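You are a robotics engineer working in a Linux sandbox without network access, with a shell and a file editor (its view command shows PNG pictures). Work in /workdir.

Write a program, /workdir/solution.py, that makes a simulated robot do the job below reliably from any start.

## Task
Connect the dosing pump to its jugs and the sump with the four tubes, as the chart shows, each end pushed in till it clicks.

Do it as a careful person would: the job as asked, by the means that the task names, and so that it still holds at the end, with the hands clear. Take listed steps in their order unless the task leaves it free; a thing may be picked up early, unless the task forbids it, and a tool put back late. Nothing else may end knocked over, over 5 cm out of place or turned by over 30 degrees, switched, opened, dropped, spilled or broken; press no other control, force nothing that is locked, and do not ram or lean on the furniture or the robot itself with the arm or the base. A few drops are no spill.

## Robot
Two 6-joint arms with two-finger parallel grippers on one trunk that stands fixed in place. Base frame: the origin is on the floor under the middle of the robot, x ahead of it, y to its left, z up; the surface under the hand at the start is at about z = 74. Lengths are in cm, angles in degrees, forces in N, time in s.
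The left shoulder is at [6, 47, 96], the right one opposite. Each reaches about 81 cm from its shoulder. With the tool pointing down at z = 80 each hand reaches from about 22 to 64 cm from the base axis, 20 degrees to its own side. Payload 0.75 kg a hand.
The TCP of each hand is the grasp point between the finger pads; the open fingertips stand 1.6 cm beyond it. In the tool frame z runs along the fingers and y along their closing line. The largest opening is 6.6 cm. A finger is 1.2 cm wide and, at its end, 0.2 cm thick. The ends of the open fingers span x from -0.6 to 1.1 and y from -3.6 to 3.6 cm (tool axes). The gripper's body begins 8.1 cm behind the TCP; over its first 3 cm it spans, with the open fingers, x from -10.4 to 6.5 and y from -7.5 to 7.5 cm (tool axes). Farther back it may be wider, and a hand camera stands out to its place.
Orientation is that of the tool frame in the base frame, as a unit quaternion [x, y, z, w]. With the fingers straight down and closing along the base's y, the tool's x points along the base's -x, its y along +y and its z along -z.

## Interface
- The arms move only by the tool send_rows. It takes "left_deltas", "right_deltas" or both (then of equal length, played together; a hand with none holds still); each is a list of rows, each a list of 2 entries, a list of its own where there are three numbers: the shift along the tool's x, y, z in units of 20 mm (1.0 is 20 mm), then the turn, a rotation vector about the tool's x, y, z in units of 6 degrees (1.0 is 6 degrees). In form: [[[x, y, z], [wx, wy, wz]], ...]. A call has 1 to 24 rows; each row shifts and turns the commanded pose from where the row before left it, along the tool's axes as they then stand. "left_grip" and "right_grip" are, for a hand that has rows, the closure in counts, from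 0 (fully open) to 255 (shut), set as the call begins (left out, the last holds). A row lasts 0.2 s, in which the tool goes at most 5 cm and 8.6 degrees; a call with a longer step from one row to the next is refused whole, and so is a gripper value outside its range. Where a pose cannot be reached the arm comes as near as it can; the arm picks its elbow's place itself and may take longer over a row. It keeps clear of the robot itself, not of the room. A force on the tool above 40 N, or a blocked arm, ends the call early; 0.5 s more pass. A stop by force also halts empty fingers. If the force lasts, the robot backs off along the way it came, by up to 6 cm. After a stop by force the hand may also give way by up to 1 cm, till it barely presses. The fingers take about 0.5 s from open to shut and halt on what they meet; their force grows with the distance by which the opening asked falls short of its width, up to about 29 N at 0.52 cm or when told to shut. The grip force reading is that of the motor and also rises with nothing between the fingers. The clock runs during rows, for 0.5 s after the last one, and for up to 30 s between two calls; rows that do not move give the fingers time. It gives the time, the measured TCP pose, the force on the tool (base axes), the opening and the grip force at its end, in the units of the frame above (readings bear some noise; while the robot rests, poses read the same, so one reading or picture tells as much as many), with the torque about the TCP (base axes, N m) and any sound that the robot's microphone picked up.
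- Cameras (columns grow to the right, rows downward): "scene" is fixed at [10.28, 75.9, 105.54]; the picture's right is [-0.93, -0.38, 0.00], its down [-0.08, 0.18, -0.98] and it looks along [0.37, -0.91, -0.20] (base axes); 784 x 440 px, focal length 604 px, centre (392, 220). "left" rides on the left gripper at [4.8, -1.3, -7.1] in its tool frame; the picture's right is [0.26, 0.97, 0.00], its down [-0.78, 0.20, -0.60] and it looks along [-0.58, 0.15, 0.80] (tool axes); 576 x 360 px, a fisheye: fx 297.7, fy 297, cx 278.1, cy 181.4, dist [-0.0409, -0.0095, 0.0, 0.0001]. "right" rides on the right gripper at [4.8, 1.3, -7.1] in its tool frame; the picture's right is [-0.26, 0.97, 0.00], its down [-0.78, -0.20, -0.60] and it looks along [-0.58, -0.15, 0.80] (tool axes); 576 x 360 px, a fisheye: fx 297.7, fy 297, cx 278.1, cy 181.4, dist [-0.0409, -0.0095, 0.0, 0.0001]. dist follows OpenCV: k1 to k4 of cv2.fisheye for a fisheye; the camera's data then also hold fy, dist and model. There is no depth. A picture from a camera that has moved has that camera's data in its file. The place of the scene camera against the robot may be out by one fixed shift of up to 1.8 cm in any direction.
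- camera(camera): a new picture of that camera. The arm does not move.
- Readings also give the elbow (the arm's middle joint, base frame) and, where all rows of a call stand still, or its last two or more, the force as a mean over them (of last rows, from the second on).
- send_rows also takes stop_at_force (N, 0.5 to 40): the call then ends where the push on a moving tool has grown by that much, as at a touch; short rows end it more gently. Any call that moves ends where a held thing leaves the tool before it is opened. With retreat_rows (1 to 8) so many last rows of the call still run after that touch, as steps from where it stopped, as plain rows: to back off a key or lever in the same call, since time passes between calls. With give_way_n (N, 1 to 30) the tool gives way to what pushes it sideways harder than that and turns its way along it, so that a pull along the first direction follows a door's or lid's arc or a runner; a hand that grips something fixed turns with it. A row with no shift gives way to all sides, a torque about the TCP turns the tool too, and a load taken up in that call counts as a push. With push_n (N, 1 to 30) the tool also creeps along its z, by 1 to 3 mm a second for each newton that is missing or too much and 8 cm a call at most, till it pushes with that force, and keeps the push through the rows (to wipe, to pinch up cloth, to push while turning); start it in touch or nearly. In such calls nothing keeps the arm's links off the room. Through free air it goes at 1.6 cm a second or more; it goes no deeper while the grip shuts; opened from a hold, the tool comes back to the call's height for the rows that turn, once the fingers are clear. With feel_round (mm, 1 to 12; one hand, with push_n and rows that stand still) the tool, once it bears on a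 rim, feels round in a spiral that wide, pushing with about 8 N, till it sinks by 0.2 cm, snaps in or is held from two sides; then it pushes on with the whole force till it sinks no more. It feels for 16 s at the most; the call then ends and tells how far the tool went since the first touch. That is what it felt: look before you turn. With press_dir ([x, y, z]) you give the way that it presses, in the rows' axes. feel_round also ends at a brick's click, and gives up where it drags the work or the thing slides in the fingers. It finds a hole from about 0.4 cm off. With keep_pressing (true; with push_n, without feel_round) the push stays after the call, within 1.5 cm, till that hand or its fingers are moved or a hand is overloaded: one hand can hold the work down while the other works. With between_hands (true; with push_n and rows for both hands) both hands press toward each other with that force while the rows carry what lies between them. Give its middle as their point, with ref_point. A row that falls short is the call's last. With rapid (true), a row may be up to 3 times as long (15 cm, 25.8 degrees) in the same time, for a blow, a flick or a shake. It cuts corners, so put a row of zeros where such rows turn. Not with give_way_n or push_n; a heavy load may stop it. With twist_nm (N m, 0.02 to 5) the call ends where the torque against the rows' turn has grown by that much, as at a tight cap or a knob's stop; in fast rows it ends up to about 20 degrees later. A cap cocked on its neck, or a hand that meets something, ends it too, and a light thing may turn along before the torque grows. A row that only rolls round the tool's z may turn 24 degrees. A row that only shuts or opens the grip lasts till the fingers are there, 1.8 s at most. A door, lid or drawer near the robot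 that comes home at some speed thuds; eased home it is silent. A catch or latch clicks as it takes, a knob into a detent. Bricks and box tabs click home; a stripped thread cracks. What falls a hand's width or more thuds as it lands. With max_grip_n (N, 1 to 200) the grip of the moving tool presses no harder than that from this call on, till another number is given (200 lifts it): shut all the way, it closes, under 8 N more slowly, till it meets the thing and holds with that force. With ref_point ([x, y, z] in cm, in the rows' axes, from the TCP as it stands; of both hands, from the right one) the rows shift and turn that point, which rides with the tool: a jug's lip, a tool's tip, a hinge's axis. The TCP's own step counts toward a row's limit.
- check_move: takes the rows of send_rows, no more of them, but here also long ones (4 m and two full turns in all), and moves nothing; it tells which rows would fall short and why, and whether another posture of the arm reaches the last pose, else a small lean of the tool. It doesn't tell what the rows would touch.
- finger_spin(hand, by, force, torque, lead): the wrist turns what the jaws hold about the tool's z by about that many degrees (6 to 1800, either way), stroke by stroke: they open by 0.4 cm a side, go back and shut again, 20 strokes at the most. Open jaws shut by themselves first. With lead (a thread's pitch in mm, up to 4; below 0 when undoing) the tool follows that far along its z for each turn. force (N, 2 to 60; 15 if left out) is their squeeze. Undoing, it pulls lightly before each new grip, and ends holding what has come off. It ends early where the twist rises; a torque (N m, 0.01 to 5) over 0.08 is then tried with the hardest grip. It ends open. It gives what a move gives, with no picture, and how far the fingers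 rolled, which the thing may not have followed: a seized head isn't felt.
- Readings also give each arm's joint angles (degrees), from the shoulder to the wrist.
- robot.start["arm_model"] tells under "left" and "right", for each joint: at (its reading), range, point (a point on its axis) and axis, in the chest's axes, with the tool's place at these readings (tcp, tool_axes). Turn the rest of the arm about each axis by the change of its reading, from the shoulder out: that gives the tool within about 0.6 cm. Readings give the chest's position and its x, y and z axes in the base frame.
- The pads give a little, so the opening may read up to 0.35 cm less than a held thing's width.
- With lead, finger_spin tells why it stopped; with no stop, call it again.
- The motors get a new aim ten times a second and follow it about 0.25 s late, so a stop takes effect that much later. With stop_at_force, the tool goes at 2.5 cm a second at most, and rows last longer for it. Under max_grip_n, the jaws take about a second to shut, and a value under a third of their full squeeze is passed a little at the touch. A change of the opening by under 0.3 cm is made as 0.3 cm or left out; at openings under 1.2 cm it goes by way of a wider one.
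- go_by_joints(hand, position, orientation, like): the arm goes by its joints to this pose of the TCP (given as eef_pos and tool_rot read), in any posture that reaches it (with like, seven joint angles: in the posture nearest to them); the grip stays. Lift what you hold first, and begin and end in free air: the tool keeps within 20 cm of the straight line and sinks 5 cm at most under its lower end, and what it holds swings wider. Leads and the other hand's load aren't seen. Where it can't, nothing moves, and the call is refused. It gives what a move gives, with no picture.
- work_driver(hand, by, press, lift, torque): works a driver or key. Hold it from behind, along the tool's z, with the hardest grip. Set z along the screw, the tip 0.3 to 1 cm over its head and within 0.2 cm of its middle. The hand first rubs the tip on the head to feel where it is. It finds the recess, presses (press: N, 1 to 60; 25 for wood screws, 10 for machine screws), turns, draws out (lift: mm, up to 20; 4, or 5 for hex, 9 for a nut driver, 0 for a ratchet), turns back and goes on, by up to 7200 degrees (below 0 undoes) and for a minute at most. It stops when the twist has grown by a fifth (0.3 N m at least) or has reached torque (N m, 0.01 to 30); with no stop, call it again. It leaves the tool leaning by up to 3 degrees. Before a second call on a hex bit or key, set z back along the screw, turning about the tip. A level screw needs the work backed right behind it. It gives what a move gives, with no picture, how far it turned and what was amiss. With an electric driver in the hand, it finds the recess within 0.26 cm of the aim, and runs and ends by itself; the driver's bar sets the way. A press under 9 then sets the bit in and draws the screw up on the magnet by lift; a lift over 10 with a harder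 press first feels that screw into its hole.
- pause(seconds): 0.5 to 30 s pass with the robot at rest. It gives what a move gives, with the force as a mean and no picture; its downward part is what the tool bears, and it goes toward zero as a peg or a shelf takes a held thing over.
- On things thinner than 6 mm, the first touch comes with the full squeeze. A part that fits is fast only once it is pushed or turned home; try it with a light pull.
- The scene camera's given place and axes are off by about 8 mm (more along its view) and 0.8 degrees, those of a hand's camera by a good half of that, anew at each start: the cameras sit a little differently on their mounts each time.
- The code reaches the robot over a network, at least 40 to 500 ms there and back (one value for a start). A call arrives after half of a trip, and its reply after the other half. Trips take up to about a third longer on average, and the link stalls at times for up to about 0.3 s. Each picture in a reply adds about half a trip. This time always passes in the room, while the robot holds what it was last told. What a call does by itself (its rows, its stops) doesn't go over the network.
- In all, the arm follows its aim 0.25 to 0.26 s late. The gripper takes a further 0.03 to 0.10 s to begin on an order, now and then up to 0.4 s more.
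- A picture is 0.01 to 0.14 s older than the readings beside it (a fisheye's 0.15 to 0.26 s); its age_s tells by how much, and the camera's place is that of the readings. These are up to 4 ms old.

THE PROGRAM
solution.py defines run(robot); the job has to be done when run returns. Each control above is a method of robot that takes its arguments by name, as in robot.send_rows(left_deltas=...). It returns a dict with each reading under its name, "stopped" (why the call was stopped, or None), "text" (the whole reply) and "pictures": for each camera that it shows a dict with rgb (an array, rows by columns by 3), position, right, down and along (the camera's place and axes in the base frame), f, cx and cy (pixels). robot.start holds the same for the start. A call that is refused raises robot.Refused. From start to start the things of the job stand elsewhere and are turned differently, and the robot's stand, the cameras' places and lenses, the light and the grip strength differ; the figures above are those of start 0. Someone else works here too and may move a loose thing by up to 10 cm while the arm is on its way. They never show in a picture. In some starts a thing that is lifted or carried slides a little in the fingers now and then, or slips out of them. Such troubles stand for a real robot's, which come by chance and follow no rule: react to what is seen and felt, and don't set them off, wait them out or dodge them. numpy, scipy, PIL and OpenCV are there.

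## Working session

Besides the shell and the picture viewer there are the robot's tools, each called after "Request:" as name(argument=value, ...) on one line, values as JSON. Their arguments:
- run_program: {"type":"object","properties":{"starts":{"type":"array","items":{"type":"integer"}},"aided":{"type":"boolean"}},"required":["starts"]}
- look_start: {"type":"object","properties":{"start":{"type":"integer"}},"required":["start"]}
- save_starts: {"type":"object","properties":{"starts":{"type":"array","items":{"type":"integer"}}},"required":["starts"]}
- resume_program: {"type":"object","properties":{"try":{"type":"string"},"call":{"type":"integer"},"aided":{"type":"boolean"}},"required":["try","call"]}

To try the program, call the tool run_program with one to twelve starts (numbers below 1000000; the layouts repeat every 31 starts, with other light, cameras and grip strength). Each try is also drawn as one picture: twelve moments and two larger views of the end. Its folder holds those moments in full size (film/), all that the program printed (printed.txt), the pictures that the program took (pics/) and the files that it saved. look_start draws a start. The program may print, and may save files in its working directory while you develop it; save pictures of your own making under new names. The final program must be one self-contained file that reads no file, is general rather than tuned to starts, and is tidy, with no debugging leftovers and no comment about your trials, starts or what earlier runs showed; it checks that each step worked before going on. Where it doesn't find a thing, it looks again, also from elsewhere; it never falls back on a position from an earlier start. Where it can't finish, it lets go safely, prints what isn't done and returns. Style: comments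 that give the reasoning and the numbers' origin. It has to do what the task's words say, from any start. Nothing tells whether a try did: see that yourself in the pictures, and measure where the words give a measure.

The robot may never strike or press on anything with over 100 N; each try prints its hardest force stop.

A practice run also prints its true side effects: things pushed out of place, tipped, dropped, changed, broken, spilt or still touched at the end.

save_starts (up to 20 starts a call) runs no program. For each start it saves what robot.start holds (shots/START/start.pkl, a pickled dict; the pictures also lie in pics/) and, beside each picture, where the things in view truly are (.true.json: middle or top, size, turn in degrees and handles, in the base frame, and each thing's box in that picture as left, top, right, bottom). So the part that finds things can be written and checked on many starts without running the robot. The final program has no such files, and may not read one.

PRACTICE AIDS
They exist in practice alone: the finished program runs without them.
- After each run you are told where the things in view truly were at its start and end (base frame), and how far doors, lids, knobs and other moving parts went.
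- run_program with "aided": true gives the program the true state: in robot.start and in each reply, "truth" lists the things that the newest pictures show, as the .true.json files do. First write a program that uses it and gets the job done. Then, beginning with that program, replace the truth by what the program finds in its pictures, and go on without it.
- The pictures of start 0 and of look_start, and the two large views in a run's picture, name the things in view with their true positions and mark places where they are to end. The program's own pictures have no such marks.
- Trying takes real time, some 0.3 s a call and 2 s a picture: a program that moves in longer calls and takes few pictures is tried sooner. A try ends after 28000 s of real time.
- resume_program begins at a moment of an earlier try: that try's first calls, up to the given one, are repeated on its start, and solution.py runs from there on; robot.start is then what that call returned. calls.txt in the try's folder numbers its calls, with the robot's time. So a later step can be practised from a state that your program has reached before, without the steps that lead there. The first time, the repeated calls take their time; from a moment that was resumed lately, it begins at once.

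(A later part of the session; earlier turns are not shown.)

```bash
cd /workdir; cat src/p5_job.py
```

```text
from p4_room import *  # PART
from dbg import note  # DEBUG

# ---------------------------------------------------------------------------------------
# The job
# ---------------------------------------------------------------------------------------

# Where the left hand looks first; the right hand does the mirror image. Each is a target, the
# distance from it, and the hand's azimuth, tilt and roll: varied, so that every joint's error shows.
SURVEY = [((36, 12, 74), 36, 0, 0, 0), ((35, -8, 74), 33, -90, 20, -90), ((50, 2, 82), 30, -50, 20, -50),
          ((51, 22, 84), 27, 0, 0, 0), ((47, 32, 84), 27, -30, 10, 60), ((51, 20, 84), 23, -100, 35, 180),
          ((50, -6, 82), 27, -90, 48, 180), ((36, -6, 74), 29, -100, 38, 180), ((31, 14, 74), 30, -110, 30, 180),
          ((46, 30, 84), 25, -90, 25, 0), ((50, -2, 82), 28, -40, 30, 0)]
OPEN = 6.6
USUAL_LEAN = 40
# A 39 cm tube hangs clear of the table from this height, and is let down this far from its port.
HANG_HEIGHT, HANG_OUT = 111.0, 11.0
# With the second plug held this high, the tube's arch stays below the hand's second camera.
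CARRY_HEIGHT = 96.0
# With one plug in that port, the other stands this far off, propped on its pin and turned aside.
REST_DISTANCE, REST_DIP, REST_TURN = 15.5, np.radians(34), 50


class PlugGone(Trouble):
    """A plug is not seen where it should be."""


class PortGone(Trouble):
    """A port is not seen where it should be."""


class Job:
    def __init__(self, robot):
        self.robot, self.room = robot, Room()
        self.left, self.right = self.arms = [Arm(robot, hand) for hand in SIDE]
        self.cameras = {arm: Camera(arm) for arm in self.arms}
        self.parked = set()

    # ---- moving and looking ----

    def go(self, arm, goal, point=ORIGIN, **options):
        """A move through free air, on the lowest arch that keeps clear of everything."""
        outline = hand_outline(arm.side, max(arm.opening, options.get("grip", 0)))
        ends = min(2.5, *(self.room.clearance(arm, q, outline) for q in (arm.q, goal)))
        best = -np.inf, None
        for forth, lift in ((0, 0), (0, 4), (0, 8), (0, 13), (0, 20), (5, 8), (9, 14), (14, 22), (-6, 10)):
            path = arm.route(arm.q, goal, point, (forth, 0, lift))
            room_left = min(self.room.clearance(arm, q, outline) for q in path) - lift / 1000
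            if room_left > best[0] and min(map(joint_margin, path)) > -8:
                best = room_left, path
            if best[0] > ends - 0.3:
                break
        if best[0] < min(ends - 0.3, 0.5):
            raise Trouble(f"no clear way for the {arm.hand} arm")
        arm.travel(best[1], **options)

    def use(self, arm):
        """Only one arm is ever over the table; the other waits by its shoulder."""
        for other in self.arms:
            if other is not arm:
                self.park(other)
        self.parked.discard(arm)

    def park(self, arm):
        if arm not in self.parked:
            goal = arm.joints_for(np.array([22.0, 42 * arm.side, 106]), FINGERS_DOWN)
            try:
                self.go(arm, goal, grip=OPEN)
            except Trouble:
                self.rise(arm, 12)
                self.go(arm, arm.joints_for(np.array([36.0, 22 * arm.side, 106]), FINGERS_DOWN), grip=OPEN)
                self.go(arm, goal)
            self.parked.add(arm)

    def look(self, arm):
        return self.cameras[arm].look()

    def viewpoint(self, arm, target, distance, azimuth, tilt, roll):
        """Joint angles that put the target just beyond the fingertips in the picture."""
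        axes = rot_z(np.radians(azimuth)) @ rot_y(-np.radians(tilt)) @ FINGERS_DOWN @ rot_z(np.radians(roll))
        sight = axes @ unit(np.array([-0.42, 0.11 * arm.side, 0.9]))
        return arm.joints_for(target - sight * distance, axes, self.cameras[arm].mount()[0]), sight

    def look_at(self, arm, target, distance, earlier=()):
        """A steep, unobstructed view of a target, from a direction unlike the earlier views'."""
        self.use(arm)
        outline, options = hand_outline(arm.side, OPEN), []
        for azimuth in range(-150, 151, 30):
            for tilt in (0, 20, 40):
                for roll in (0, 90, 180, -90) if tilt else (0,):
                    q, sight = self.viewpoint(arm, target, distance, azimuth, tilt, roll)
                    if joint_margin(q) > 5 and sight[2] < -0.75:
                        apart = min((np.degrees(np.arccos(min(1, sight @ unit(target - view.centre))))
                                     for view in earlier), default=90)
                        # From behind, a plug that hangs from a port would be seen end-on.
                        options.append((0.3 * abs(q - arm.q).max() + 3 * (1 + sight[2]) + 3 * shortfall(apart, 35, 0)
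                                        + 2 * max(0, -sight[0]), q, sight))
        for _, q, sight in sorted(options, key=lambda option: option[0]):
            line = target - sight * np.arange(7, distance, 1.0)[:, None]
            if self.room.clearance(arm, q, outline) > 4 and self.room.distance(line) > 1.5:
                self.go(arm, q, grip=OPEN)
                return self.look(arm)
        raise Trouble(f"the {arm.hand} hand has no view of {np.round(target)}")

    def nearer_arm(self, point):
        return self.left if point[1] > 0 else self.right

    # ---- finding things ----

    def survey(self):
        """Calibrates both arms and finds the jugs, the pump, the sump and the plugs."""
        calibration = Calibration(self.arms)
        for arm in self.arms:
            self.use(arm)
            for target, distance, azimuth, tilt, roll in SURVEY:
                s = arm.side
                q, _ = self.viewpoint(arm, np.array(target) * [1, s, 1], distance, azimuth * s, tilt, roll * s)
                self.go(arm, q, grip=OPEN)
                calibration.add(self.look(arm))
            calibration.add_fingertips(arm)
        miss = calibration.finish()
        note("survey", miss, [(m.kind, len(m.sightings)) for m in calibration.marks])  # DEBUG
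        note("plugs", [(m.colour, m.centre, bearing(m.axis)) for m in calibration.marks if m.kind == "plug"])  # DEBUG
        if miss > 1.5:
            raise Trouble("the pictures do not agree with each other")
        self.room.plugs = [Plug(m.colour, m.centre, m.axis) for m in calibration.marks
                           if m.kind == "plug" and len(m.sightings) > 1]
        missing = [thing for thing in self.room.things if not thing.locate(calibration.marks)]
        # The things stand in a row from left to right, which says where to look for one.
        for thing, y in zip(self.room.things, (26, 13, -5, -27)):
            if thing in missing:
                self.find_thing(thing, np.array([50.0, y, thing.top]))
        x, y, _ = self.room.pump.position
        self.room.walls.append((x + 13, x + 40, y - 25, y + 25, 101))

    def find_thing(self, thing, around):
        """Looks for a thing from several sides, at a place first and then round about it."""
        calibration, views = Calibration(self.arms, freedom=0.02), []
        for shift in ((0, 0), (0, 0), (0, 9), (0, -9), (7, 0), (-7, 0), (0, 9), (0, -9)):
            target = around + [*shift, 0]
            try:
                views.append(self.look_at(self.nearer_arm(around), target, 28, views[-2:]))
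            except Trouble:
                continue
            calibration.add(views[-1])
            calibration.finish()
            if thing.locate(calibration.marks):
                return
        raise Trouble(f"the {thing.name} is not to be found")

    def find_new(self, colour, expected, count):
        """So many free plugs, the nearest to a place, that belong to none of the tubes still waiting.
        The other tube of a colour lies the opposite way round, even if it has been pushed."""
        views, best, arm = [], [], self.nearer_arm(expected)
        seated = [port.centre for port in self.room.ports if port.taken]
        nearby = [expected[:2] + shift for shift in ((0, 0), (0, 0), (0, 0), (0, 8), (0, -8), (7, 0), (-5, 0))]
        elsewhere = sorted(([x, y] for x in (29, 41, 55) for y in range(-39, 40, 13)),
                           key=lambda place: np.linalg.norm(place - expected[:2]))
        for place in nearby + elsewhere:
            target = np.r_[place, self.room.floor(np.r_[place, 0]) + 1]
            if abs(target[1]) > 12:
                arm = self.nearer_arm(target)
            try:
                views.append(self.look_at(arm, target, 27, views[-2:]))
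            except Trouble:
                continue
            plugs = [p for p in see_plugs(views[-6:], colour, target)
                     if all(np.linalg.norm(p.centre - centre) > 2.5 for centre in seated)
                     and not any(old.colour == colour and np.linalg.norm(p.centre - old.centre) < 12
                                 and p.axis @ old.axis > 0.7 for old in self.room.plugs)]
            note("new?", [(p.centre, p.axis, p.score) for p in plugs])  # DEBUG
            best = max(plugs, best, key=len)
            if len(best) >= (count if len(views) < 5 else 1):
                return sorted(best, key=lambda p: np.linalg.norm(p.centre - expected))[:count]
        raise Trouble(f"the {colour} plug is not to be found")

    # ---- taking a plug and laying it down ----

    def pick(self, arm, plug, lean, roll, opening):
        """Takes a plug and lifts it a little. Returns how it lies in the fingers."""
        self.use(arm)
        known, views = plug, []
        spread = (1, 1, 0.1, 15, 2) if abs(plug.axis[2]) < 0.1 else (1, 1, 0.5, 15, 15)
        for height in (11, 5):
            axes = pick_axes(plug, lean, roll)
            goal = arm.joints_for(plug.at(GRIP_ALONG) + pick_way(axes) * height, axes, GRIP_POINT)
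            if joint_margin(goal) < 0:
                continue
            self.go(arm, goal, GRIP_POINT, grip=OPEN if height > 6 else opening, rest=2)
            view = self.look(arm)
            # A plug that stands steeply comes into the picture only when the hand is low.
            if not view.shows(plug.at(BODY_FRONT)):
                continue
            views.append(view)
            guesses = [plug]
            if len(views) == 1:
                guesses += find_plugs(views[0], plug.colour, [np.degrees(plug.dip)],
                                      plug.centre[2] - rest_height(plug.dip), (plug.centre, 1.8), 0.25)[:2]
            plug = max((fit_plug(views, guess, UP, spread, (6, 4, 3, 2, 1.5, 1.5)) for guess in guesses),
                       key=lambda fit: fit.score - 0.15 * np.linalg.norm(fit.centre - known.centre))
            note("pick view", plug.centre - known.centre, plug.axis, plug.score, plug=plug)  # DEBUG
            if plug.score < 0.45 or plug.axis @ known.axis < 0.9 or np.linalg.norm(plug.centre - known.centre) > 1.4:
                raise PlugGone("the plug does not lie as it did")
        axes, place = pick_axes(plug, lean, roll), plug.at(GRIP_ALONG)
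        points = place + (hand_outline(arm.side, opening) - GRIP_POINT) @ axes.T
        way = pick_way(axes)
        lift = above_floor(points, self.room.floor(plug.centre), way)
        if self.room.distance(points + lift, table=False, loose=False) < 0.1:
            raise Trouble("the plug lies nearer to something than it seemed")
        place = place + lift
        arm.move(place + way * 2.5, axes, GRIP_POINT)
        for height, near_enough in ((1.3, 0.4), (0.5, 0.3), (0, 0.08)):
            # Friction alone can leave the hand half a centimetre off, but not twice running.
            for _ in range(2):
                arm.nudge(place + way * height, GRIP_POINT, free=height > 0)
                miss = np.linalg.norm(arm.pose(GRIP_POINT)[0] - place - way * height)
                if miss < near_enough:
                    break
            note("down", height, _, miss)  # DEBUG
            if miss > 0.55:
                raise Trouble("the hand met something on its way down")
        position, now = arm.pose()
        held = plug.moved(-now.T @ position, now.T)
        arm.set_grip(0)
        # The pads close on the plug's sides, which centres it and squares it between them.
        held = Plug(plug.colour, held.centre * [1, 0, 1], unit(held.axis * [1, 0, 1]))
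        note("closed", arm.opening, held.centre, held.axis)  # DEBUG
        arm.move(place + way * 4, axes, GRIP_POINT)
        return Hold(arm, held, self.look(arm))

    def draw_back(self, arm, distance):
        """Draws the fingers back along their length, if the arm reaches there."""
        position, axes = arm.pose()
        goal = arm.joints_for(position - axes[:, 2] * distance, axes)
        if joint_margin(goal) > 0:
            arm.travel(arm.route(arm.q, goal, ORIGIN), step=1.5)

    def let_go(self, arm, upward=False):
        """Opens just enough to clear the plug and draws back. A hand that came down from above leaves
        upward, too: if a fitted tube's arch has sunk toward the robot, the camera stands inside it,
        and going straight back would drag the jug and the pump along."""
        arm.relax()
        arm.set_grip(2.6)
        self.draw_back(arm, 3)
        if upward:
            self.rise(arm, CARRY_HEIGHT - arm.pose(GRIP_POINT)[0][2])
        self.draw_back(arm, 6)

    def rise(self, arm, height):
        """Goes straight up, as far toward that height as the arm reaches."""
        position, axes = arm.pose()
        for part in (1, 0.6, 0.3):
            goal = arm.joints_for(position + UP * height * part, axes)
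            if joint_margin(goal) > 0 and abs(goal - arm.q).max() < 1:
                arm.travel(arm.route(arm.q, goal, ORIGIN), step=2.5)
                return

    def lay_down(self, arm, held, port, lead, mate=None):
        """Lays the held plug on the table, in the open, where the usual grasp can take it to a
        port, and not across its mate if that still lies beside it."""
        now = held.moved(*arm.pose())
        lean = np.degrees(np.arcsin(held.axis[2]))
        spots = []
        for x in range(26, 44, 2):
            for y in np.arange(-12, 13, 3) + np.clip(now.centre[1], -26, 26):
                for swing in (0, 15, -15, *range(30, 331, 30)):
                    laid = Plug(held.colour, np.array([x, y, TABLE + BODY_RADIUS]), heading(bearing(now.axis) + swing))
                    cost = np.linalg.norm((laid.centre - now.centre)[:2]) / 15 - laid.axis @ now.axis
                    if lead.anchor is not None:
                        span = (laid.centre - lead.anchor) * [1, 1, 0]
                        cost += shortfall(-np.linalg.norm(span), -18, -25) - 2 * laid.axis @ unit(span)
                    if mate is not None:
                        cost += shortfall(lead.curl * side_offset(laid, mate), 4, 2)
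                    spots.append((cost, laid))
        options = []
        for cost, laid in sorted(spots, key=lambda spot: spot[0])[:250]:
            cost += 2 * shortfall(self.room.distance(np.array([laid.at(-1), laid.at(2)]), table=False), 4, 1.5)
< truncated lines 278-364 >
...n find_rings(view, centre[:2] - 4, centre[:2] + 4) if look == [port.colour, on_jug]]
            centre = next((c for c in seen if np.linalg.norm(c - centre) < 1.5), centre)
        fitted, share = fit_ring([view], port.colour, on_jug, centre, (0.3, 0.3, 0.15), (6, 4, 2, 2, 1.5))
        if not search:
            # From lower down the ring is a thin ellipse, which tells little about its distance.
            ahead = unit((centre - view.centre) * [1, 1, 0])
            fitted = fitted - 0.75 * ahead * ((fitted - centre) @ ahead)
        note("ring", fitted - port.centre, share)  # DEBUG
        if share < 0.4:
            raise PortGone(f"the {port.name} is not where it was")
        return fitted

    def approach(self, arm, hold, port, azimuths):
        """Brings the pin close over the ring, from another side if a tube hides it. The camera
        sees the ring only from behind or from very near, just beyond the pin."""
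        for azimuth in azimuths:
            ahead, centre = heading(azimuth), port.centre
            note("insert", port.name, arm.hand, azimuth)  # DEBUG
            try:
                self.go(arm, arm.joints_for(centre + UP * 5.5 - ahead * 3, upright_axes(hold.plug, azimuth), hold.tip),
                        hold.tip, step=2.5)
                for back, height in ((3, 3.5), (0, 1.8)):
                    arm.move(centre + UP * height - ahead * back, upright_axes(hold.plug, azimuth), hold.tip,
                             step=1.5, rest=2)
                    view = self.look(arm)
                    hold.update(view)
                    centre = self.see_port(view, port, centre, back > 0)
                return azimuth, centre
            except PortGone:
                if azimuth == azimuths[-1]:
                    raise
                self.rise(arm, 3)

    def insert(self, arm, hold, port, azimuths):
        """Sets the pin into the hole by sight and presses the plug home."""
        azimuth, centre = self.approach(arm, hold, port, azimuths)
        ahead, arm.heard = heading(azimuth), ""
        # The pin finds the hole from about 0.15 cm off. The pictures tell least along the line
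        # of sight, so further attempts vary that first.
        for forth, aside in ((0, 0), (-0.2, 0), (0.2, 0), (-0.38, 0), (0, 0.2), (0, -0.2), (0.38, 0)):
            if hold.tilt > 2:
                arm.move(centre + UP * 1.8, upright_axes(hold.plug, azimuth), hold.tip, step=1)
            for height in (1.2, 0.8):
                arm.nudge(centre + UP * height, hold.tip, rest=2)
            view = self.look(arm)
            hold.update(view)
            centre = self.see_port(view, port, centre, False)
            target = centre + ahead * forth + np.cross(UP, ahead) * aside
            for height in (0.5, 0.25, 0.1, -0.05):
                arm.nudge(target + UP * height, hold.tip, free=height > 0.2)
            note("at", forth, aside, arm.pose(hold.tip)[0] - centre, arm.pose()[1] @ hold.plug.axis)  # DEBUG
            held, tip = hold.plug, hold.tip
            if self.enter(arm, tip, port, target):
                target = self.straighten(arm, hold, tip, port, target)
                self.press(arm, tip, port, target, (19, 22, 25))
                if "snap" not in arm.heard:
                    self.push_on_shoulder(arm, held, port, target, azimuth)
                port.clicked = "snap" in arm.heard
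                return
            arm.relax()
            arm.nudge(centre + UP * 0.6, hold.tip, free=False)
        raise Trouble(f"the plug does not go into the {port.name}")

    def enter(self, arm, tip, port, centre):
        """Presses lightly and tells whether the pin is in the hole. There it sinks 0.3 to 0.5 cm
        deep, by 0.1 cm or more as the push grows; on the rim it stays where it is."""
        first = self.press(arm, tip, port, centre, (3,))
        depth = self.press(arm, tip, port, centre, (5, 7))
        # Once in, the pin grips hard enough to lift a jug, so it is never drawn out again.
        port.taken = depth > min(0.22, first + 0.15)
        if port.taken:
            depth = self.press(arm, tip, port, centre, (10, 13))
        port.taken = "snap" in arm.heard or (port.taken and depth > max(0.3, first + 0.06))
        return port.taken

    def straighten(self, arm, hold, tip, port, centre):
        """Presses firmly and, if there is no click, looks at the plug. One held near the fingertips can
        swing between them as its pin slips into the hole, and then jams. Moving the hand after the pin
        swings it back. Returns the corrected aim."""
        for _ in range(3):
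            self.press(arm, tip, port, centre, (16,))
            if "snap" in arm.heard:
                break
            try:
                hold.update(self.look(arm))
            except Trouble:
                break
            note("tilt", hold.tilt)  # DEBUG
            shift = (arm.pose(hold.tip)[0] - arm.pose(tip)[0]) * [1, 1, 0]
            if hold.tilt < 4 or np.linalg.norm(shift) < 0.05:
                break
            centre = centre + shift
            self.press(arm, tip, port, centre, (7, 13))
        return centre

    def press(self, arm, tip, port, centre, forces):
        """Presses with each force in turn, till the click or till the pin seems to be deeper
        than it can go. Returns how deep it is."""
        axes, depth = arm.pose()[1], centre[2] - arm.pose(tip)[0][2]
        for force in forces:
            push = -UP * force
            if port.thing.kind == "pump":
                # The pump's ports stand 1.5 cm out over its foot and 8 cm above it. Its weight
                # holds it against some 15 N; the rest of the push leans backward by that ratio.
                push = push + rot_z(port.thing.yaw)[:, 0] * max(0, force - 15) * 1.5 / 8
            # A straight plug clicks by about 19 N. One that stands 5 degrees askew jams, so from
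            # there on it is also rocked about its pin, the one way it can swing in the fingers.
            for rock in (0,) if force < 19 else (0, -4, 4):
                if "snap" in arm.heard or depth > SEATED_DEPTH + 0.3:
                    return depth
                arm.press(centre - UP * (depth + 0.15), axes @ rot_y(np.radians(rock)), tip, push)
                depth = centre[2] - arm.pose(tip)[0][2]
                note("press", force, arm.pose(tip)[0] - centre, arm.force, arm.heard)  # DEBUG
        return depth

    def push_on_shoulder(self, arm, held, port, centre, azimuth):
        """For a plug that slides in the fingers before it clicks. They take it anew by its thin
        tail and bear on the body's shoulder below."""
        # The fingers' lowest corner lies 0.95 cm below the grip point and has to pass the tail.
        tip = GRIP_POINT + held.axis * (0.95 - SHOULDER_AT + PIN_TIP) + np.cross([0, 1, 0], held.axis) * 0.3
        depth = 0.35
        for _ in range(4):
            note("shoulder", depth)  # DEBUG
            arm.relax()
            arm.set_grip(2.4)
            arm.move(centre + UP * 0.5, upright_axes(held, azimuth), tip, step=0.8)
            for _ in range(2):
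                arm.nudge(centre - UP * depth, tip, rest=2)
            arm.set_grip(0)
            note("tail", arm.opening)  # DEBUG
            if arm.opening < TAIL_RADIUS / 2:
                port.taken = False
                raise Trouble(f"the plug does not stand in the {port.name}")
            if abs(arm.opening - 2 * TAIL_RADIUS) > 0.3:
                # They have closed on the tube above the tail, or on the body below it.
                depth += 0.3 * np.sign(2 * TAIL_RADIUS - arm.opening)
                continue
            self.press(arm, tip, port, centre, (6, 12, 16, 19, 23, 27, 30))
            if "snap" in arm.heard:
                return

    # ---- one tube ----

    def choose(self, plugs, port, anchor, second, attempt):
        """The best arm, plug, grasp and lead for a port, and whether that grasp will do for putting
        the plug in. One that lies too near something is taken more steeply and laid in the open;
        that detour counts for more as the attempts run out."""
        ways, waiting, detour = [], self.room.plugs, 4 + 2 * max(0, attempt - 2)
        for plug, mate in zip(plugs, plugs[::-1]):
            lead, odd = Lead(anchor), 0
            if second:
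                curl = np.sign(side_offset(plug, mate))
                # The arm on the port's own side, reaching inward, needs the curl of the other sign.
                lead, odd = Lead(self.rest_place(port, second, curl), curl), curl == port.side
            self.room.plugs = waiting + plugs
            ways += [(1.5 * odd + cost, arm, plug, grasp, lead, True)
                     for cost, arm, grasp in self.ways_to_connect(plug, port, lead, (USUAL_LEAN, 33, 47))]
            ways += [(3 * odd + detour + cost + ((lean - 20) / 40) ** 2, arm, plug, (lean, *grasp), lead, False)
                     for arm in self.arms
                     for cost, lean, *grasp in pick_options(self.room, arm, plug, (40, 30, 20, 10, 0, -10))]
            self.room.plugs = waiting
        if not ways:
            raise Trouble(f"the {port.colour} plug lies where it cannot be taken")
        note("way", port.name, *[(w[0], w[1].hand, w[2].centre, w[2].axis, w[3], w[5], w[4].curl) for w in [min(ways, key=lambda w: w[0])]])  # DEBUG
        return min(ways, key=lambda way: way[0])[1:]

    def recover(self, arm, hold, port, lead):
        """Empties the hand after a mishap. Returns where the plug is likely to be."""
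        place = arm.pose(GRIP_POINT)[0]
        try:
            arm.relax()
            if hold is not None and HELD_WIDTH / 2 < arm.opening < 2:
                self.rise(arm, 5)
                return self.lay_down(arm, hold.plug, port, lead)
            if arm.opening < 2:
                if place[2] < TABLE + 8:
                    arm.move(place - UP * max(0, place[2] - TABLE - 2.5), arm.pose()[1], GRIP_POINT, step=1)
                self.let_go(arm)
            self.rise(arm, 8)
        except Trouble as trouble:
            print(f"{port.name}: {trouble}")
            self.free_hands()
        return place

    def attach(self, port, plugs, around, anchor=None, second=None):
        """Gets one of a tube's free plugs into a port; if none is known, they are sought around
        a place. The tube's other end is either in a port already (the anchor) or still has to
        go to the second port. Returns where that end is."""
        self.room.failed = []
        for attempt in range(8):
            count = 2 if second else 1
            if len(plugs) != count:
                plugs = self.find_new(port.colour, plugs[0].centre if plugs else around, count)
            try:
                arm, plug, grasp, lead, direct = self.choose(plugs, port, anchor, second, attempt)
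            except Trouble as trouble:
                print(f"{port.name}: {trouble}")
                plugs, around = [], plugs[0].centre
                continue
            # A free plug of this tube shows that one which did not click has come out again.
            port.taken = False
            mate, plugs, hold = next((p for p in plugs if p is not plug), None), [], None
            try:
                hold = self.pick(arm, plug, *grasp)
                options = lead.rank(insert_options(self.room, arm, hold.plug, port), port, grasp[1])
                if not (direct and options and hold.firm):
                    around = self.lay_down(arm, hold.plug, port, lead, mate)
                    continue
                azimuths = [options[0][1]] + [a for _, a in options if abs(a - options[0][1]) >= 30][:1]
                if second:
                    self.lay_out_mate(arm, hold, port, azimuths[0], lead.toward)
                else:
                    self.carry_over(arm, hold, port, azimuths[0])
                self.insert(arm, hold, port, azimuths)
            except Trouble as trouble:
                print(f"{port.name}: {trouble}")
                # A plug that has merely been moved speaks against the grasp only if that keeps happening.
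                if hold is None and (attempt > 1 or not isinstance(trouble, PlugGone)):
                    self.room.failed.append((arm, *grasp[:2]))
                if not port.taken:
                    around = self.recover(arm, hold, port, lead)
                    if isinstance(trouble, PortGone):
                        self.find_thing(port.thing, port.centre)
                    continue
            self.let_go(arm, upward=not second)
            return lead.toward
        raise Trouble(f"no plug could be put into the {port.name}")

    def connect(self, first, second, plugs):
        """Fits those ends of a tube that have not clicked in yet."""
        self.room.plugs = [p for p in self.room.plugs if p not in plugs]
        around = second.centre - [15, 0, 0]
        if not (first.taken or second.taken):
            around = self.attach(first, plugs, around, second=second)
        for port, other in ((second, first), (first, second)):
            if not port.clicked:
                self.attach(port, [], around, anchor=other.centre)

    # ---- the whole job ----

    def free_hands(self):
        for arm in self.arms:
            try:
                if arm.opening < 2:
                    self.let_go(arm)
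                self.park(arm)
            except Trouble as trouble:
                print(f"The {arm.hand} hand stays where it is: {trouble}")

    def plan(self):
        """The tubes to fit as (first port, second port, plugs). Two tubes lie on each side, their
        plugs pointing inward. A hand comes to a jug or the sump from its own side, so the inner
        port is served first: a tube standing in the outer one would be in its way."""
        room = self.room
        a_in, a_out, b_in, b_out = room.pump.ports
        lines = [(room.buffer.ports[0], b_in), (room.calcium.ports[0], a_in),
                 (room.sump.ports[0], a_out), (room.sump.ports[1], b_out)]
        return [(first, second, [p for p in room.plugs if p.colour == first.colour and p.axis[1] * first.side < 0])
                for first, second in lines]


def run(robot):
    job = Job(robot)
    try:
        job.survey()
        # The second round fits whatever the first has left undone.
        for _ in range(2):
            for first, second, plugs in job.plan():
                try:
                    job.connect(first, second, plugs)
                except Trouble as trouble:
                    print(f"Leaving the tube from the {first.name} to the {second.name}: {trouble}")
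                    job.free_hands()
    except Trouble as trouble:
        print(f"Giving up: {trouble}")
    job.free_hands()
    missing = [port.name for port in job.room.ports if not port.clicked]
    print("No plug has clicked into: " + ", ".join(missing) if missing else "All eight plugs clicked home.")
```

```bash
cd /workdir/runs/063_start617; ls; cat printed.txt; wc -l calls.txt; ls film; ls pics | head -20; ls pics | wc -l
```

```text
calls.txt
film
film.png
pics
printed.txt
solution.py
calcium jug: the left arm stopped: stopped in row 3 (left hand): the force on the tool passed its limit at 42 N (the readings are from after the stop); the commanded pose is now the measured one
Leaving the tube from the calcium jug to the pump A in: the red plug is not to be found
Leaving the tube from the calcium jug to the pump A in: the red plug is not to be found
No plug has clicked into: calcium jug
578 calls.txt
00_0s.png
01_38s.png
02_86s.png
03_127s.png
04_182s.png
05_258s.png
06_321s.png
07_442s.png
08_614s.png
09_757s.png
10_887s.png
11_1029s.png
000_left.json
000_left.png
000_right.json
000_right.png
000_scene.json
000_scene.png
003_left.json
003_left.png
006_left.json
006_left.png
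008_left.json
008_left.png
011_left.json
011_left.png
014_left.json
014_left.png
018_left.json
018_left.png
020_left.json
020_left.png
290
```

```bash
cd /workdir; cat src/p1_arm.py
```

```text
"""Connects a dosing pump to its two jugs and the sump with four push-fit tubes.

The chart behind the pump says: red from the calcium jug to A IN and from A OUT to the sump's
port A; blue from the buffer jug to B IN and from B OUT to the sump's port B.

A pin finds its hole from only 0.15 cm off, while the arms' readings are off by a centimetre
or more. So the program
  1. looks over the table with both hand cameras, and from the ports' rings and the lying
     plugs solves for each arm's errors and for where everything is;
  2. takes a tube by one plug, lets it hang, and lays its free end down where it can be
     taken next, while bringing the held plug to its jug or to the sump;
  3. measures pin and ring in the same close picture, sets the pin in, and presses till
     the microphone hears the click;
  4. finds the tube's free plug and puts it into the pump in the same way.
A step that fails ends with an empty hand and a new look.
"""

import copy

import cv2
import numpy as np
from scipy.spatial.transform import Rotation

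# ---------------------------------------------------------------------------------------
# Geometry and kinematics (cm and radians)
# ---------------------------------------------------------------------------------------

UP = np.array([0.0, 0.0, 1.0])
ORIGIN = np.zeros(3)
TABLE = 74.0
SIDE = {"left": 1, "right": -1}
SHOULDER = {"left": np.array([6.0, 47.0, 96.0]), "right": np.array([6.0, -47.0, 96.0])}

# Link sizes and joint ranges as robot.start["arm_model"] gives them. The third of the
# seven joint readings is a locked joint and is left out.
UPPER_ARM = np.array([5.955, 0.0, 30.0])
FOREARM = 30.0
HAND = 19.975
JOINT_MIN = np.radians([-175, -104, 2, -175, -105, -175])
JOINT_MAX = np.radians([175, 70, 178, 175, 126, 175])
FINGERS_DOWN = np.diag([-1.0, 1.0, -1.0])


def unit(v):
    return v / np.linalg.norm(v, axis=-1, keepdims=True)


def ramp(x, low, high):
    """0 below low, 1 above high, linear between."""
    return np.clip((x - low) / (high - low), 0, 1)


def wrap(angle):
    return (angle + np.pi) % (2 * np.pi) - np.pi


def rot_y(a):
    c, s = np.cos(a), np.sin(a)
    return np.array([[c, 0, s], [0, 1, 0], [-s, 0, c]])


def rot_z(a):
    c, s = np.cos(a), np.sin(a)
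    return np.array([[c, -s, 0], [s, c, 0], [0, 0, 1]])


def turn(vector):
    """The rotation matrix of a rotation vector."""
    return cv2.Rodrigues(np.asarray(vector, float))[0]


def turn_vector(matrix):
    return Rotation.from_matrix(matrix).as_rotvec()


def heading(degrees):
    """The level direction that many degrees to the left of straight ahead."""
    return rot_z(np.radians(degrees))[:, 0]


def bearing(v):
    return np.degrees(np.arctan2(v[1], v[0]))


def forward(hand, q):
    """TCP position and tool axes at the joint angles q."""
    upper = rot_z(q[0]) @ rot_y(q[1])
    fore = upper @ rot_y(q[2])
    tool = fore @ rot_z(q[3]) @ rot_y(q[4]) @ rot_z(q[5])
    return SHOULDER[hand] + upper @ UPPER_ARM + fore[:, 2] * FOREARM + tool[:, 2] * HAND, tool


def inverse(hand, position, axes):
    """Joint angles for a pose; for one out of reach, those of the arm stretched toward it. The
    elbow is up and the wrist always bent the same way, so that no move has to pass through
    the straight, singular wrist."""
    wrist = position - HAND * axes[:, 2] - SHOULDER[hand]
    upper = np.linalg.norm(UPPER_ARM)
    crank = np.arctan2(UPPER_ARM[0], UPPER_ARM[2])
    cosine = np.clip((wrist @ wrist - upper ** 2 - FOREARM ** 2) / (2 * upper * FOREARM), -1, 1)
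    bend = np.arccos(cosine)
    waist = np.arctan2(wrist[1], wrist[0])
    shoulder = (np.arctan2(np.hypot(wrist[0], wrist[1]), wrist[2]) - crank
                - np.arctan2(FOREARM * np.sin(bend), upper + FOREARM * cosine))
    elbow = bend + crank
    m = (rot_z(waist) @ rot_y(shoulder + elbow)).T @ axes
    return np.array([waist, shoulder, elbow, np.arctan2(m[1, 2], m[0, 2]),
                     np.arccos(np.clip(m[2, 2], -1, 1)), np.arctan2(m[2, 1], -m[2, 0])])


def jacobian(hand, q, point=ORIGIN):
    """How a point of the tool shifts (cm) and the tool turns for each radian of each joint."""
    upper = rot_z(q[0]) @ rot_y(q[1])
    fore = upper @ rot_y(q[2])
    position, tool = forward(hand, q)
    elbow = SHOULDER[hand] + upper @ UPPER_ARM
    wrist = position - HAND * tool[:, 2]
    axes = np.array([UP, upper[:, 1], upper[:, 1], fore[:, 2], (fore @ rot_z(q[3]))[:, 1], tool[:, 2]])
    pivots = np.array([SHOULDER[hand], SHOULDER[hand], elbow, wrist, wrist, wrist])
    return np.vstack([np.cross(axes, position + tool @ point - pivots).T, axes.T])


def joint_margin(q):
    """Degrees left to the nearest joint stop, the straight wrist, the stretched elbow, or the
    elbow folded so far that the hand meets its own shoulder."""
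    room = [*(q - JOINT_MIN), *(JOINT_MAX - q), q[4] - np.radians(8), q[2] - np.radians(22), np.radians(156) - q[2]]
    return np.degrees(min(room))


# ---------------------------------------------------------------------------------------
# One arm
# ---------------------------------------------------------------------------------------

# Friction lets each joint rest anywhere in a band round its aim. These are the bands' widths,
# where they lie under the arm's own weight, and the joints' stiffness (N m per radian), as
# the joint and force readings show them.
BAND = np.radians([0.55, 1.15, 0.9, 0.35, 0.25, 0.8])
BAND_MIDDLE = np.radians([0.0, -0.5, -0.3, 0.0, -0.3, 0.0])
STIFFNESS = np.array([90.0, 215.0, 180.0, 50.0, 100.0, 10.0])


class Trouble(Exception):
    """A step did not work; the message says which."""


class Arm:
    """Moves one arm in true coordinates, allowing for its calibration and its friction."""

    def __init__(self, robot, hand):
        self.robot, self.hand, self.side = robot, hand, SIDE[hand]
        # Joint offsets (6), the camera's shift (3) and turn (3) on its mount, the stand's shift (3).
        self.errors = np.zeros(15)
        self.band_middle = BAND_MIDDLE.copy()
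        self.heard = ""
        self.read(robot.start)
        self.take_measured_as_command()

    def read(self, reply):
        """Joint readings come in steps of 0.1 degrees, the TCP in steps of 0.1 mm: fuse them."""
        hand = self.hand
        self.read_position = np.array(reply[hand + "_eef_pos"])
        self.read_axes = Rotation.from_quat(reply[hand + "_tool_rot"]).as_matrix()
        q = np.radians(reply[hand + "_joint angles"])[[0, 1, 3, 4, 5, 6]]
        q *= [-self.side, 1, 1, -self.side, 1, -self.side]
        position, axes = forward(hand, q)
        miss = np.r_[self.read_position - position, turn_vector(self.read_axes @ axes.T)]
        weight = np.repeat([1 / 0.005, 1 / 0.0007], 3)
        system = np.vstack([jacobian(hand, q) * weight[:, None], np.eye(6) / 0.0005])
        self.q = q + np.linalg.lstsq(system, np.r_[miss * weight, np.zeros(6)], rcond=None)[0]
        self.opening = reply[hand + "_grip_width"]
        self.force = np.array(reply[hand + "_wrist_force"])  # DEBUG

    def take_measured_as_command(self):
        self.command = self.q.copy()
        self.command_position, self.command_axes = self.read_position, self.read_axes

    def pose(self, point=ORIGIN, q=None):
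        """Where a point of the tool truly is, and the tool's true axes."""
        position, axes = forward(self.hand, (self.q if q is None else q) + self.errors[:6])
        return position + self.errors[12:] + axes @ point, axes

    def joints_for(self, position, axes, point=ORIGIN):
        """The joint readings at which that point of the tool truly has this pose."""
        return inverse(self.hand, position - axes @ point - self.errors[12:], axes) - self.errors[:6]

    def send(self, poses, grip=None, free=True, must_arrive=True, **options):
        """Plays commanded poses as rows. In free air, the joints that moved show one edge of
        their friction band, which keeps the estimate of the band up to date."""
        before = self.q
        if grip is not None:
            options[self.hand + "_grip"] = int(np.clip(255 * (1 - grip / 6.6), 0, 255))
        for first in range(0, len(poses), 24):
            rows = []
            for position, axes in poses[first:first + 24]:
                # The robot takes shifts in steps of 0.1 mm, so the rest is carried over.
                shift = np.round(self.command_axes.T @ (position - self.command_position), 2)
                spin = np.degrees(turn_vector(self.command_axes.T @ axes))
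                rows.append([(shift / 2).tolist(), (spin / 6).tolist()])
                self.command_position = self.command_position + self.command_axes @ shift
                self.command_axes = axes
            try:
                reply = self.robot.send_rows(**{self.hand + "_deltas": rows}, **options)
            except self.robot.Refused as refusal:
                self.take_measured_as_command()
                raise Trouble(f"a move of the {self.hand} arm was refused: {refusal}")
            self.read(reply)
            self.heard += " ".join(line for line in reply["text"].splitlines() if "heard" in line)
            if reply["stopped"] or "out of reach" in reply["text"]:
                self.take_measured_as_command()
                if reply["stopped"] or must_arrive:
                    raise Trouble(f"the {self.hand} arm stopped: {reply['stopped'] or 'out of reach'}")
        self.command = inverse(self.hand, self.command_position, self.command_axes)
        if free:
            lead, moved = self.command - self.q, self.q - before
            trust = np.select([abs(moved) > 0.02, abs(moved) > 0.002], [1.0, 0.6])
            middle = self.band_middle + trust * (lead - np.sign(moved) * BAND / 2 - self.band_middle)
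            self.band_middle = np.clip(middle, lead - BAND / 2 - 0.001, lead + BAND / 2 + 0.001)

    def follow(self, commands, step=3.6, rest=1, **options):
        """Goes through a list of joint aims in rows of at most step cm and 7.5 degrees."""
        poses, last = [], self.command
        for command in commands:
            count = 1
            while True:
                part = [forward(self.hand, last + (command - last) * t) for t in np.linspace(0, 1, count + 1)]
                if all(np.linalg.norm(b[0] - a[0]) <= step and np.trace(a[1].T @ b[1]) > 1 + 2 * np.cos(0.13)
                       for a, b in zip(part, part[1:])) and abs(command - last).max() < 0.2 * count:
                    break
                count += 1
            poses += part[1:]
            last = command
        self.send(poses + poses[-1:] * rest, **options)

    def aim_for(self, q, sense):
        """The aim at which the joints, going in this sense, come to rest at q."""
        return q + self.band_middle + np.clip(sense / 0.003, -1, 1) * BAND / 2

    def route(self, start, goal, point, bow=ORIGIN):
        """Joint angles from start to goal that keep a point of the tool on a straight line (or
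        on an arch, that far off it), while the wrist turns the way its joints allow."""
        (a, _), (b, _) = self.pose(point, start), self.pose(point, goal)
        count = int(max(np.linalg.norm(b - a) / 3.0, abs(goal - start).max() / 0.12)) + 1
        path = []
        for t in np.linspace(0, 1, count + 1)[1:]:
            q = start + (goal - start) * t
            target = a + (b - a) * t + np.array(bow) * np.sin(np.pi * t)
            for _ in range(4):
                # Damped steps of the three large joints stay smooth near the end of the reach.
                j = jacobian(self.hand, q, point)[:3, :3]
                q[:3] += np.linalg.solve(j.T @ j + 9 * np.eye(3), j.T @ (target - self.pose(point, q)[0]))
            q[2] = max(q[2], min(start[2], goal[2], np.radians(22)))
            path.append(q)
        return path

    def travel(self, path, **options):
        previous = path[-2] if len(path) > 1 else self.q
        aims = [q + self.band_middle for q in path[:-1]] + [self.aim_for(path[-1], path[-1] - previous)]
        self.follow(aims, **options)

    def move(self, position, axes, point=ORIGIN, **options):
        goal = self.joints_for(position, axes, point)
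        if joint_margin(goal) < 0:
            raise Trouble(f"the {self.hand} arm cannot reach {np.round(position)}")
        self.travel(self.route(self.q, goal, point), **options)

    def nudge(self, target, point, step=0.6, rest=1, **options):
        """A fine move of a point of the tool. Any change of the commanded orientation stirs the
        wrist by some tenths of a degree, so only the position is commanded, and chosen such
        that the joints, with their friction bands, end with the point on the target."""
        wrist_jacobian = jacobian(self.hand, self.q, np.array([0, 0, -HAND]))[:3, :3]
        wanted, expected, best = self.q.copy(), self.q, None
        for damping in (1, 1, 1, 0.5, 0.5, 0.5, 0.5, 0.5):
            wanted[:3] += damping * np.linalg.solve(wrist_jacobian, target - self.pose(point, expected)[0])
            sense = (wanted - self.q) / 0.0006
            aim = wanted + self.band_middle + np.where(abs(sense) > 1, np.sign(sense), 0.6 * sense) * BAND / 2
            position, axes = forward(self.hand, aim)
            position = position + (self.command_axes - axes)[:, 2] * HAND
            aim = inverse(self.hand, position, self.command_axes) - self.band_middle
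            expected = np.clip(self.q, aim - BAND / 2, aim + BAND / 2)
            miss = np.linalg.norm((target - self.pose(point, expected)[0]) * [1, 1, 0.5])
            if best is None or miss < best[0]:
                best = miss, position
        way = best[1] - self.command_position
        count = int(np.linalg.norm(way) / step) + 1
        poses = [(self.command_position + way * (i + 1) / count, self.command_axes) for i in range(count)]
        self.send(poses + poses[-1:] * rest, **options)

    def press(self, position, axes, point, force):
        """Holds a pose and pushes with a force (N, mostly down). The arm is far softer one way than
        another, so each joint is wound up by its own share of the load; a plain move
        downward would push sideways nearly as hard as down."""
        q = self.joints_for(position, axes, point)
        sense = self.joints_for(position - UP, axes, point) - q
        torque = jacobian(self.hand, q, point)[:3].T @ force / 100
        self.follow([self.aim_for(q, sense) + torque / STIFFNESS], step=0.4, rest=3, free=False)

    def relax(self):
        """Takes the load off by aiming at where the joints are."""
        self.follow([self.q + self.band_middle], step=0.8, free=False, must_arrive=False)

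    def set_grip(self, opening):
        self.send([(self.command_position, self.command_axes)] * 4, grip=opening, free=False, must_arrive=False)


def grasp_axes(along, across, lean):
    """Tool axes for holding a plug whose pin points `along`: the fingers point `across` it,
    leaning by `lean` degrees toward the pin, which lies on the camera's side."""
    c, s = np.cos(np.radians(lean)), np.sin(np.radians(lean))
    x, z = along * c - across * s, along * s + across * c
    return np.column_stack([x, np.cross(z, x), z])
```

```bash
cd /workdir/runs/063_start617; sed -n 95,175p calls.txt | cut -c1-330; grep -n -i "stop\|heard" calls.txt | cut -c1-300
```

```text
95 174.5 s send_rows
96 174.6 s camera
97 181.8 s send_rows
98 186.5 s send_rows
99 186.6 s camera
100 188.2 s send_rows
101 188.3 s camera
102 189.4 s send_rows
103 190.8 s send_rows
104 192.3 s send_rows
105 193.3 s send_rows
106 194.9 s send_rows
107 196.1 s send_rows
108 196.2 s camera
109 199.7 s send_rows
110 205.2 s send_rows
111 206.2 s send_rows
112 207.8 s send_rows
113 209.2 s send_rows
114 209.3 s camera
115 211.3 s send_rows
116 211.4 s camera
117 213.1 s send_rows
118 214.3 s send_rows
119 214.4 s camera
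120 215.6 s send_rows
121 216.8 s send_rows
122 218.2 s send_rows
123 219.6 s send_rows
124 221.2 s send_rows
125 222.9 s send_rows
126 224.5 s send_rows
127 226.3 s send_rows
128 228.1 s send_rows
129 229.7 s send_rows
130 231.8 s send_rows
131 233.4 s send_rows
132 235.0 s send_rows
133 237.0 s send_rows
134 239.0 s send_rows
135 244.8 s send_rows
136 249.4 s send_rows
137 249.5 s camera
138 251.1 s send_rows
139 251.2 s camera
140 252.3 s send_rows
141 253.6 s send_rows
142 254.6 s send_rows
143 256.0 s send_rows
144 257.0 s send_rows
145 258.2 s send_rows
146 259.9 s send_rows
147 261.1 s send_rows
148 261.2 s camera
149 266.3 s send_rows
150 268.0 s send_rows
151 269.0 s send_rows
152 270.4 s send_rows
153 271.8 s send_rows
154 273.6 s send_rows
155 275.1 s send_rows
156 275.2 s camera
157 278.4 s send_rows
158 278.6 s camera
159 284.0 s send_rows
160 284.1 s camera
161 285.9 s send_rows
162 286.0 s camera
163 287.1 s send_rows
164 288.4 s send_rows
165 289.8 s send_rows
166 290.8 s send_rows
167 292.0 s send_rows
168 293.6 s send_rows
169 294.9 s send_rows
170 295.0 s camera
171 297.7 s send_rows
172 302.9 s send_rows
173 308.4 s send_rows
174 310.4 s send_rows
175 313.8 s send_rows
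```

View /workdir/runs/063_start617/film.png

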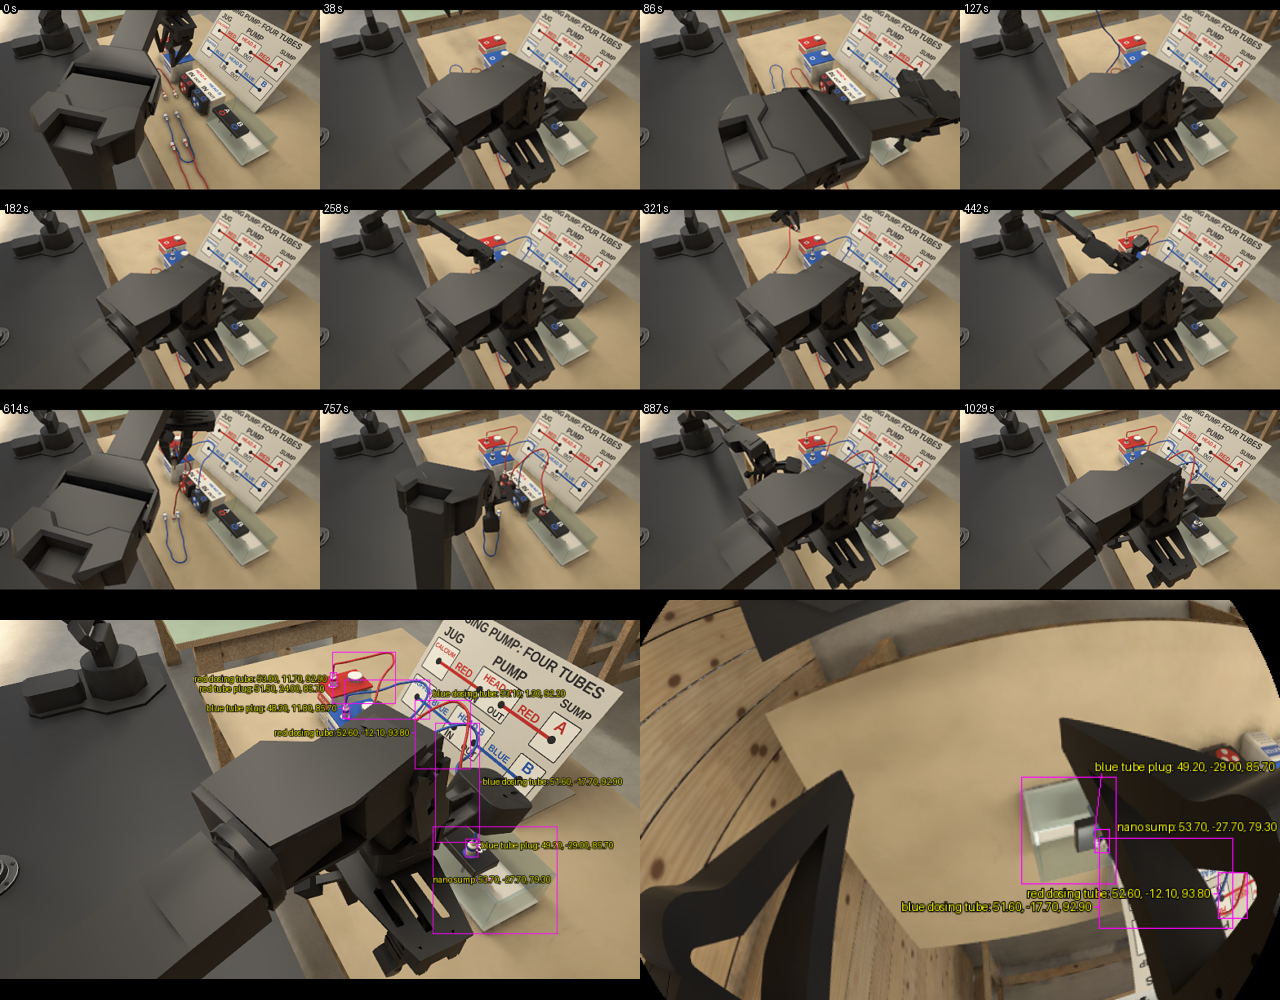

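```bash
cd /workdir/runs/063_start617; sed -n 175,225p calls.txt | cut -c1-330; cat /workdir/probe_solution.py; cat /workdir/res_solution.py | head -60
```

```text
175 313.8 s send_rows
176 317.3 s send_rows
177 320.9 s send_rows
178 323.1 s send_rows
179 324.6 s send_rows
180 324.7 s camera
181 326.6 s send_rows
182 326.7 s camera
183 328.2 s send_rows
184 329.4 s send_rows
185 329.6 s camera
186 330.7 s send_rows
187 331.7 s send_rows
188 332.7 s send_rows
189 334.0 s send_rows
190 335.8 s send_rows
191 337.4 s send_rows
192 339.0 s send_rows
193 340.6 s send_rows
194 342.3 s send_rows
195 343.9 s send_rows
196 344.0 s camera
197 345.9 s send_rows
198 347.3 s send_rows
199 348.9 s send_rows
200 350.6 s send_rows
201 352.0 s send_rows
202 353.6 s send_rows
203 355.2 s send_rows
204 356.6 s send_rows
205 358.3 s send_rows
206 360.7 s send_rows
207 362.7 s send_rows
208 364.9 s send_rows
209 366.8 s send_rows
210 368.2 s send_rows
211 369.8 s send_rows
212 372.2 s send_rows
213 374.0 s send_rows
214 375.7 s send_rows
215 377.3 s send_rows
216 378.7 s send_rows
217 380.3 s send_rows
218 382.1 s send_rows
219 383.5 s send_rows
220 385.1 s send_rows
221 387.0 s send_rows
222 388.4 s send_rows
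223 390.0 s send_rows
224 391.6 s send_rows
225 393.1 s send_rows
def run(robot):
    for k in ("right_eef_pos","right_wrist_force","right_grip_width","stopped"): print(k,robot.start[k])
    r = robot.camera(camera="right")
    print([(t["name"],t["centre"],t["tilt"]) for t in r.get("truth", []) if "tube plug" in t["name"] or "pump" in t["name"]])
import sys;sys.path.insert(0,'/workdir/tools');sys.path.insert(0,'/workdir/src')
import res
def run(robot): res.resume(robot,'043_start330',218,1)
```

```bash
cd /workdir/runs/063_start617; sed -n 225,275p calls.txt | cut -c1-330; ls pics | grep -E '^(18|19|2[0-6])' | grep png; cat /workdir/tools/m2.py; cat /workdir/tools/res.py
```

```text
225 393.1 s send_rows
226 394.2 s send_rows
227 395.2 s send_rows
228 396.8 s send_rows
229 398.3 s send_rows
230 400.1 s send_rows
231 404.9 s send_rows
232 405.1 s camera
233 408.1 s send_rows
234 408.2 s camera
235 413.6 s send_rows
236 413.8 s camera
237 415.3 s send_rows
238 415.4 s camera
239 416.8 s send_rows
240 418.2 s send_rows
241 419.4 s send_rows
242 420.4 s send_rows
243 422.1 s send_rows
244 423.3 s send_rows
245 423.4 s camera
246 426.6 s send_rows
247 430.1 s send_rows
248 431.7 s send_rows
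249 433.1 s send_rows
250 433.2 s camera
251 435.1 s send_rows
252 435.3 s camera
253 436.8 s send_rows
254 438.2 s send_rows
255 438.3 s camera
256 439.4 s send_rows
257 440.6 s send_rows
258 441.6 s send_rows
259 442.9 s send_rows
260 445.1 s send_rows
261 446.7 s send_rows
262 448.3 s send_rows
263 450.2 s send_rows
264 452.0 s send_rows
265 453.8 s send_rows
266 456.0 s send_rows
267 457.6 s send_rows
268 459.1 s send_rows
269 461.5 s send_rows
270 463.3 s send_rows
271 466.9 s send_rows
272 467.1 s camera
273 469.9 s send_rows
274 470.0 s camera
275 473.1 s send_rows
187_left.png
189_left.png
191_left.png
193_left.png
202_left.png
214_left.png
216_left.png
219_left.png
231_left.png
import sys,glob,cv2,numpy as np,json
run=sys.argv[1]; cols=int(sys.argv[3]); sc=float(sys.argv[4])
ims=[]
for c in sys.argv[2].split(','):
    f=sorted(glob.glob(f'/workdir/runs/{run}/pics/{int(c):03d}_*.png'))[0]
    im=cv2.imread(f); im=cv2.resize(im,(int(576*sc),int(360*sc)))
    j=json.load(open(f[:-4]+'.json'))
    cv2.putText(im,f.split('/')[-1][:-4]+' '+str(np.round(j.get('position'),0)),(5,18),0,0.5,(0,0,255),2)
    ims.append(im)
while len(ims)%cols: ims.append(ims[0]*0)
cv2.imwrite('/workdir/v/a.png',np.vstack([np.hstack(ims[i:i+cols]) for i in range(0,len(ims),cols)]))
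"""resume harness: rebuild the Job at a call of an earlier dev run (call = the last camera call of find_new for a second plug)"""
import numpy as np,pickle,glob,types,dbg,traceback,time
import p5_job as J
def resume(robot,run,call,upto=99):
    d=sorted(glob.glob(f'/workdir/runs/{run}*'))[0];L=pickle.load(open(d+'/log.pkl','rb'));S=pickle.load(open(d+'/state.pkl','rb'));N=S['notes']
    rec=dbg.REC=dbg.Rec(robot);dbg.F=open('notes.txt','w');now=robot.start
    rec.log=L[:call+1];rec.start=L[0][2]
    j=J.Job(rec);J.print=lambda s:dbg.note('P:',s)
    k=call
    while L[k][0]=='camera': k-=1
    for a in j.arms:
        a.errors=S['errors'][a.hand];a.read(L[k][2])
        first=next(l for l in L if l[0]=='camera' and l[1]['camera']==a.hand)
        # replay the commands, so that the commanded pose is known
        a.read(L[0][2]);a.take_measured_as_command();got=False
        for n,kw,r in L[1:call+1]:
            if n=='camera' and kw['camera']==a.hand and not got: J.View(j.cameras[a],r['pictures'][a.hand]['rgb']);got=True
            if n=='send_rows' and a.hand+'_deltas' in kw:
                for s,w in kw[a.hand+'_deltas']:
                    a.command_position=a.command_position+a.command_axes@(np.array(s)*2);a.command_axes=a.command_axes@J.turn(np.radians(np.array(w)*6))
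                a.read(r);a.command=J.inverse(a.hand,a.command_position,a.command_axes)
                if r['stopped'] or 'out of reach' in r['text']: a.take_measured_as_command()
    for t,(p,y) in zip(j.room.things,S['things']): t.position,t.yaw=p,y
    x,y,_=j.room.pump.position;j.room.walls.append((x+13,x+40,y-25,y+25,101))
    P=[n for n in N if n[1][0]=='plugs'][0][1][1];j.room.plugs=[J.Plug(c,p,J.heading(b)) for c,p,b in P]
    W=[n for n in N if n[1][0]=='way'];cur=next(n for n in W if n[0]>=call);port=cur[1][1];started=False;done=0
    try:
        for first,second,plugs in j.plan():
            if not started:
                if first.name==port: started=True
                else:
                    j.room.plugs=[p for p in j.room.plugs if p not in plugs];first.taken=first.clicked=True
                    if second.name==port:
                        started=True;j.attach(second,[],cur[1][2][2],anchor=first.centre);done+=1
                    else: second.taken=second.clicked=True
                    continue
            if done>=upto: break
            j.connect(first,second,plugs);done+=1
        j.free_hands()
    except Exception as e: dbg.note('EXC',traceback.format_exc());print('EXC',repr(e)[:200])
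    finally:
        pickle.dump(rec.log,open('log.pkl','wb'))
        pickle.dump(dict(errors=S['errors'],notes=[n for n in N if n[0]<call]+dbg.NOTES,things=S['things']),open('state.pkl','wb'))
        print('calls',len(rec.log),'taken',sum(p.clicked for t in j.room.things for p in t.ports))
```

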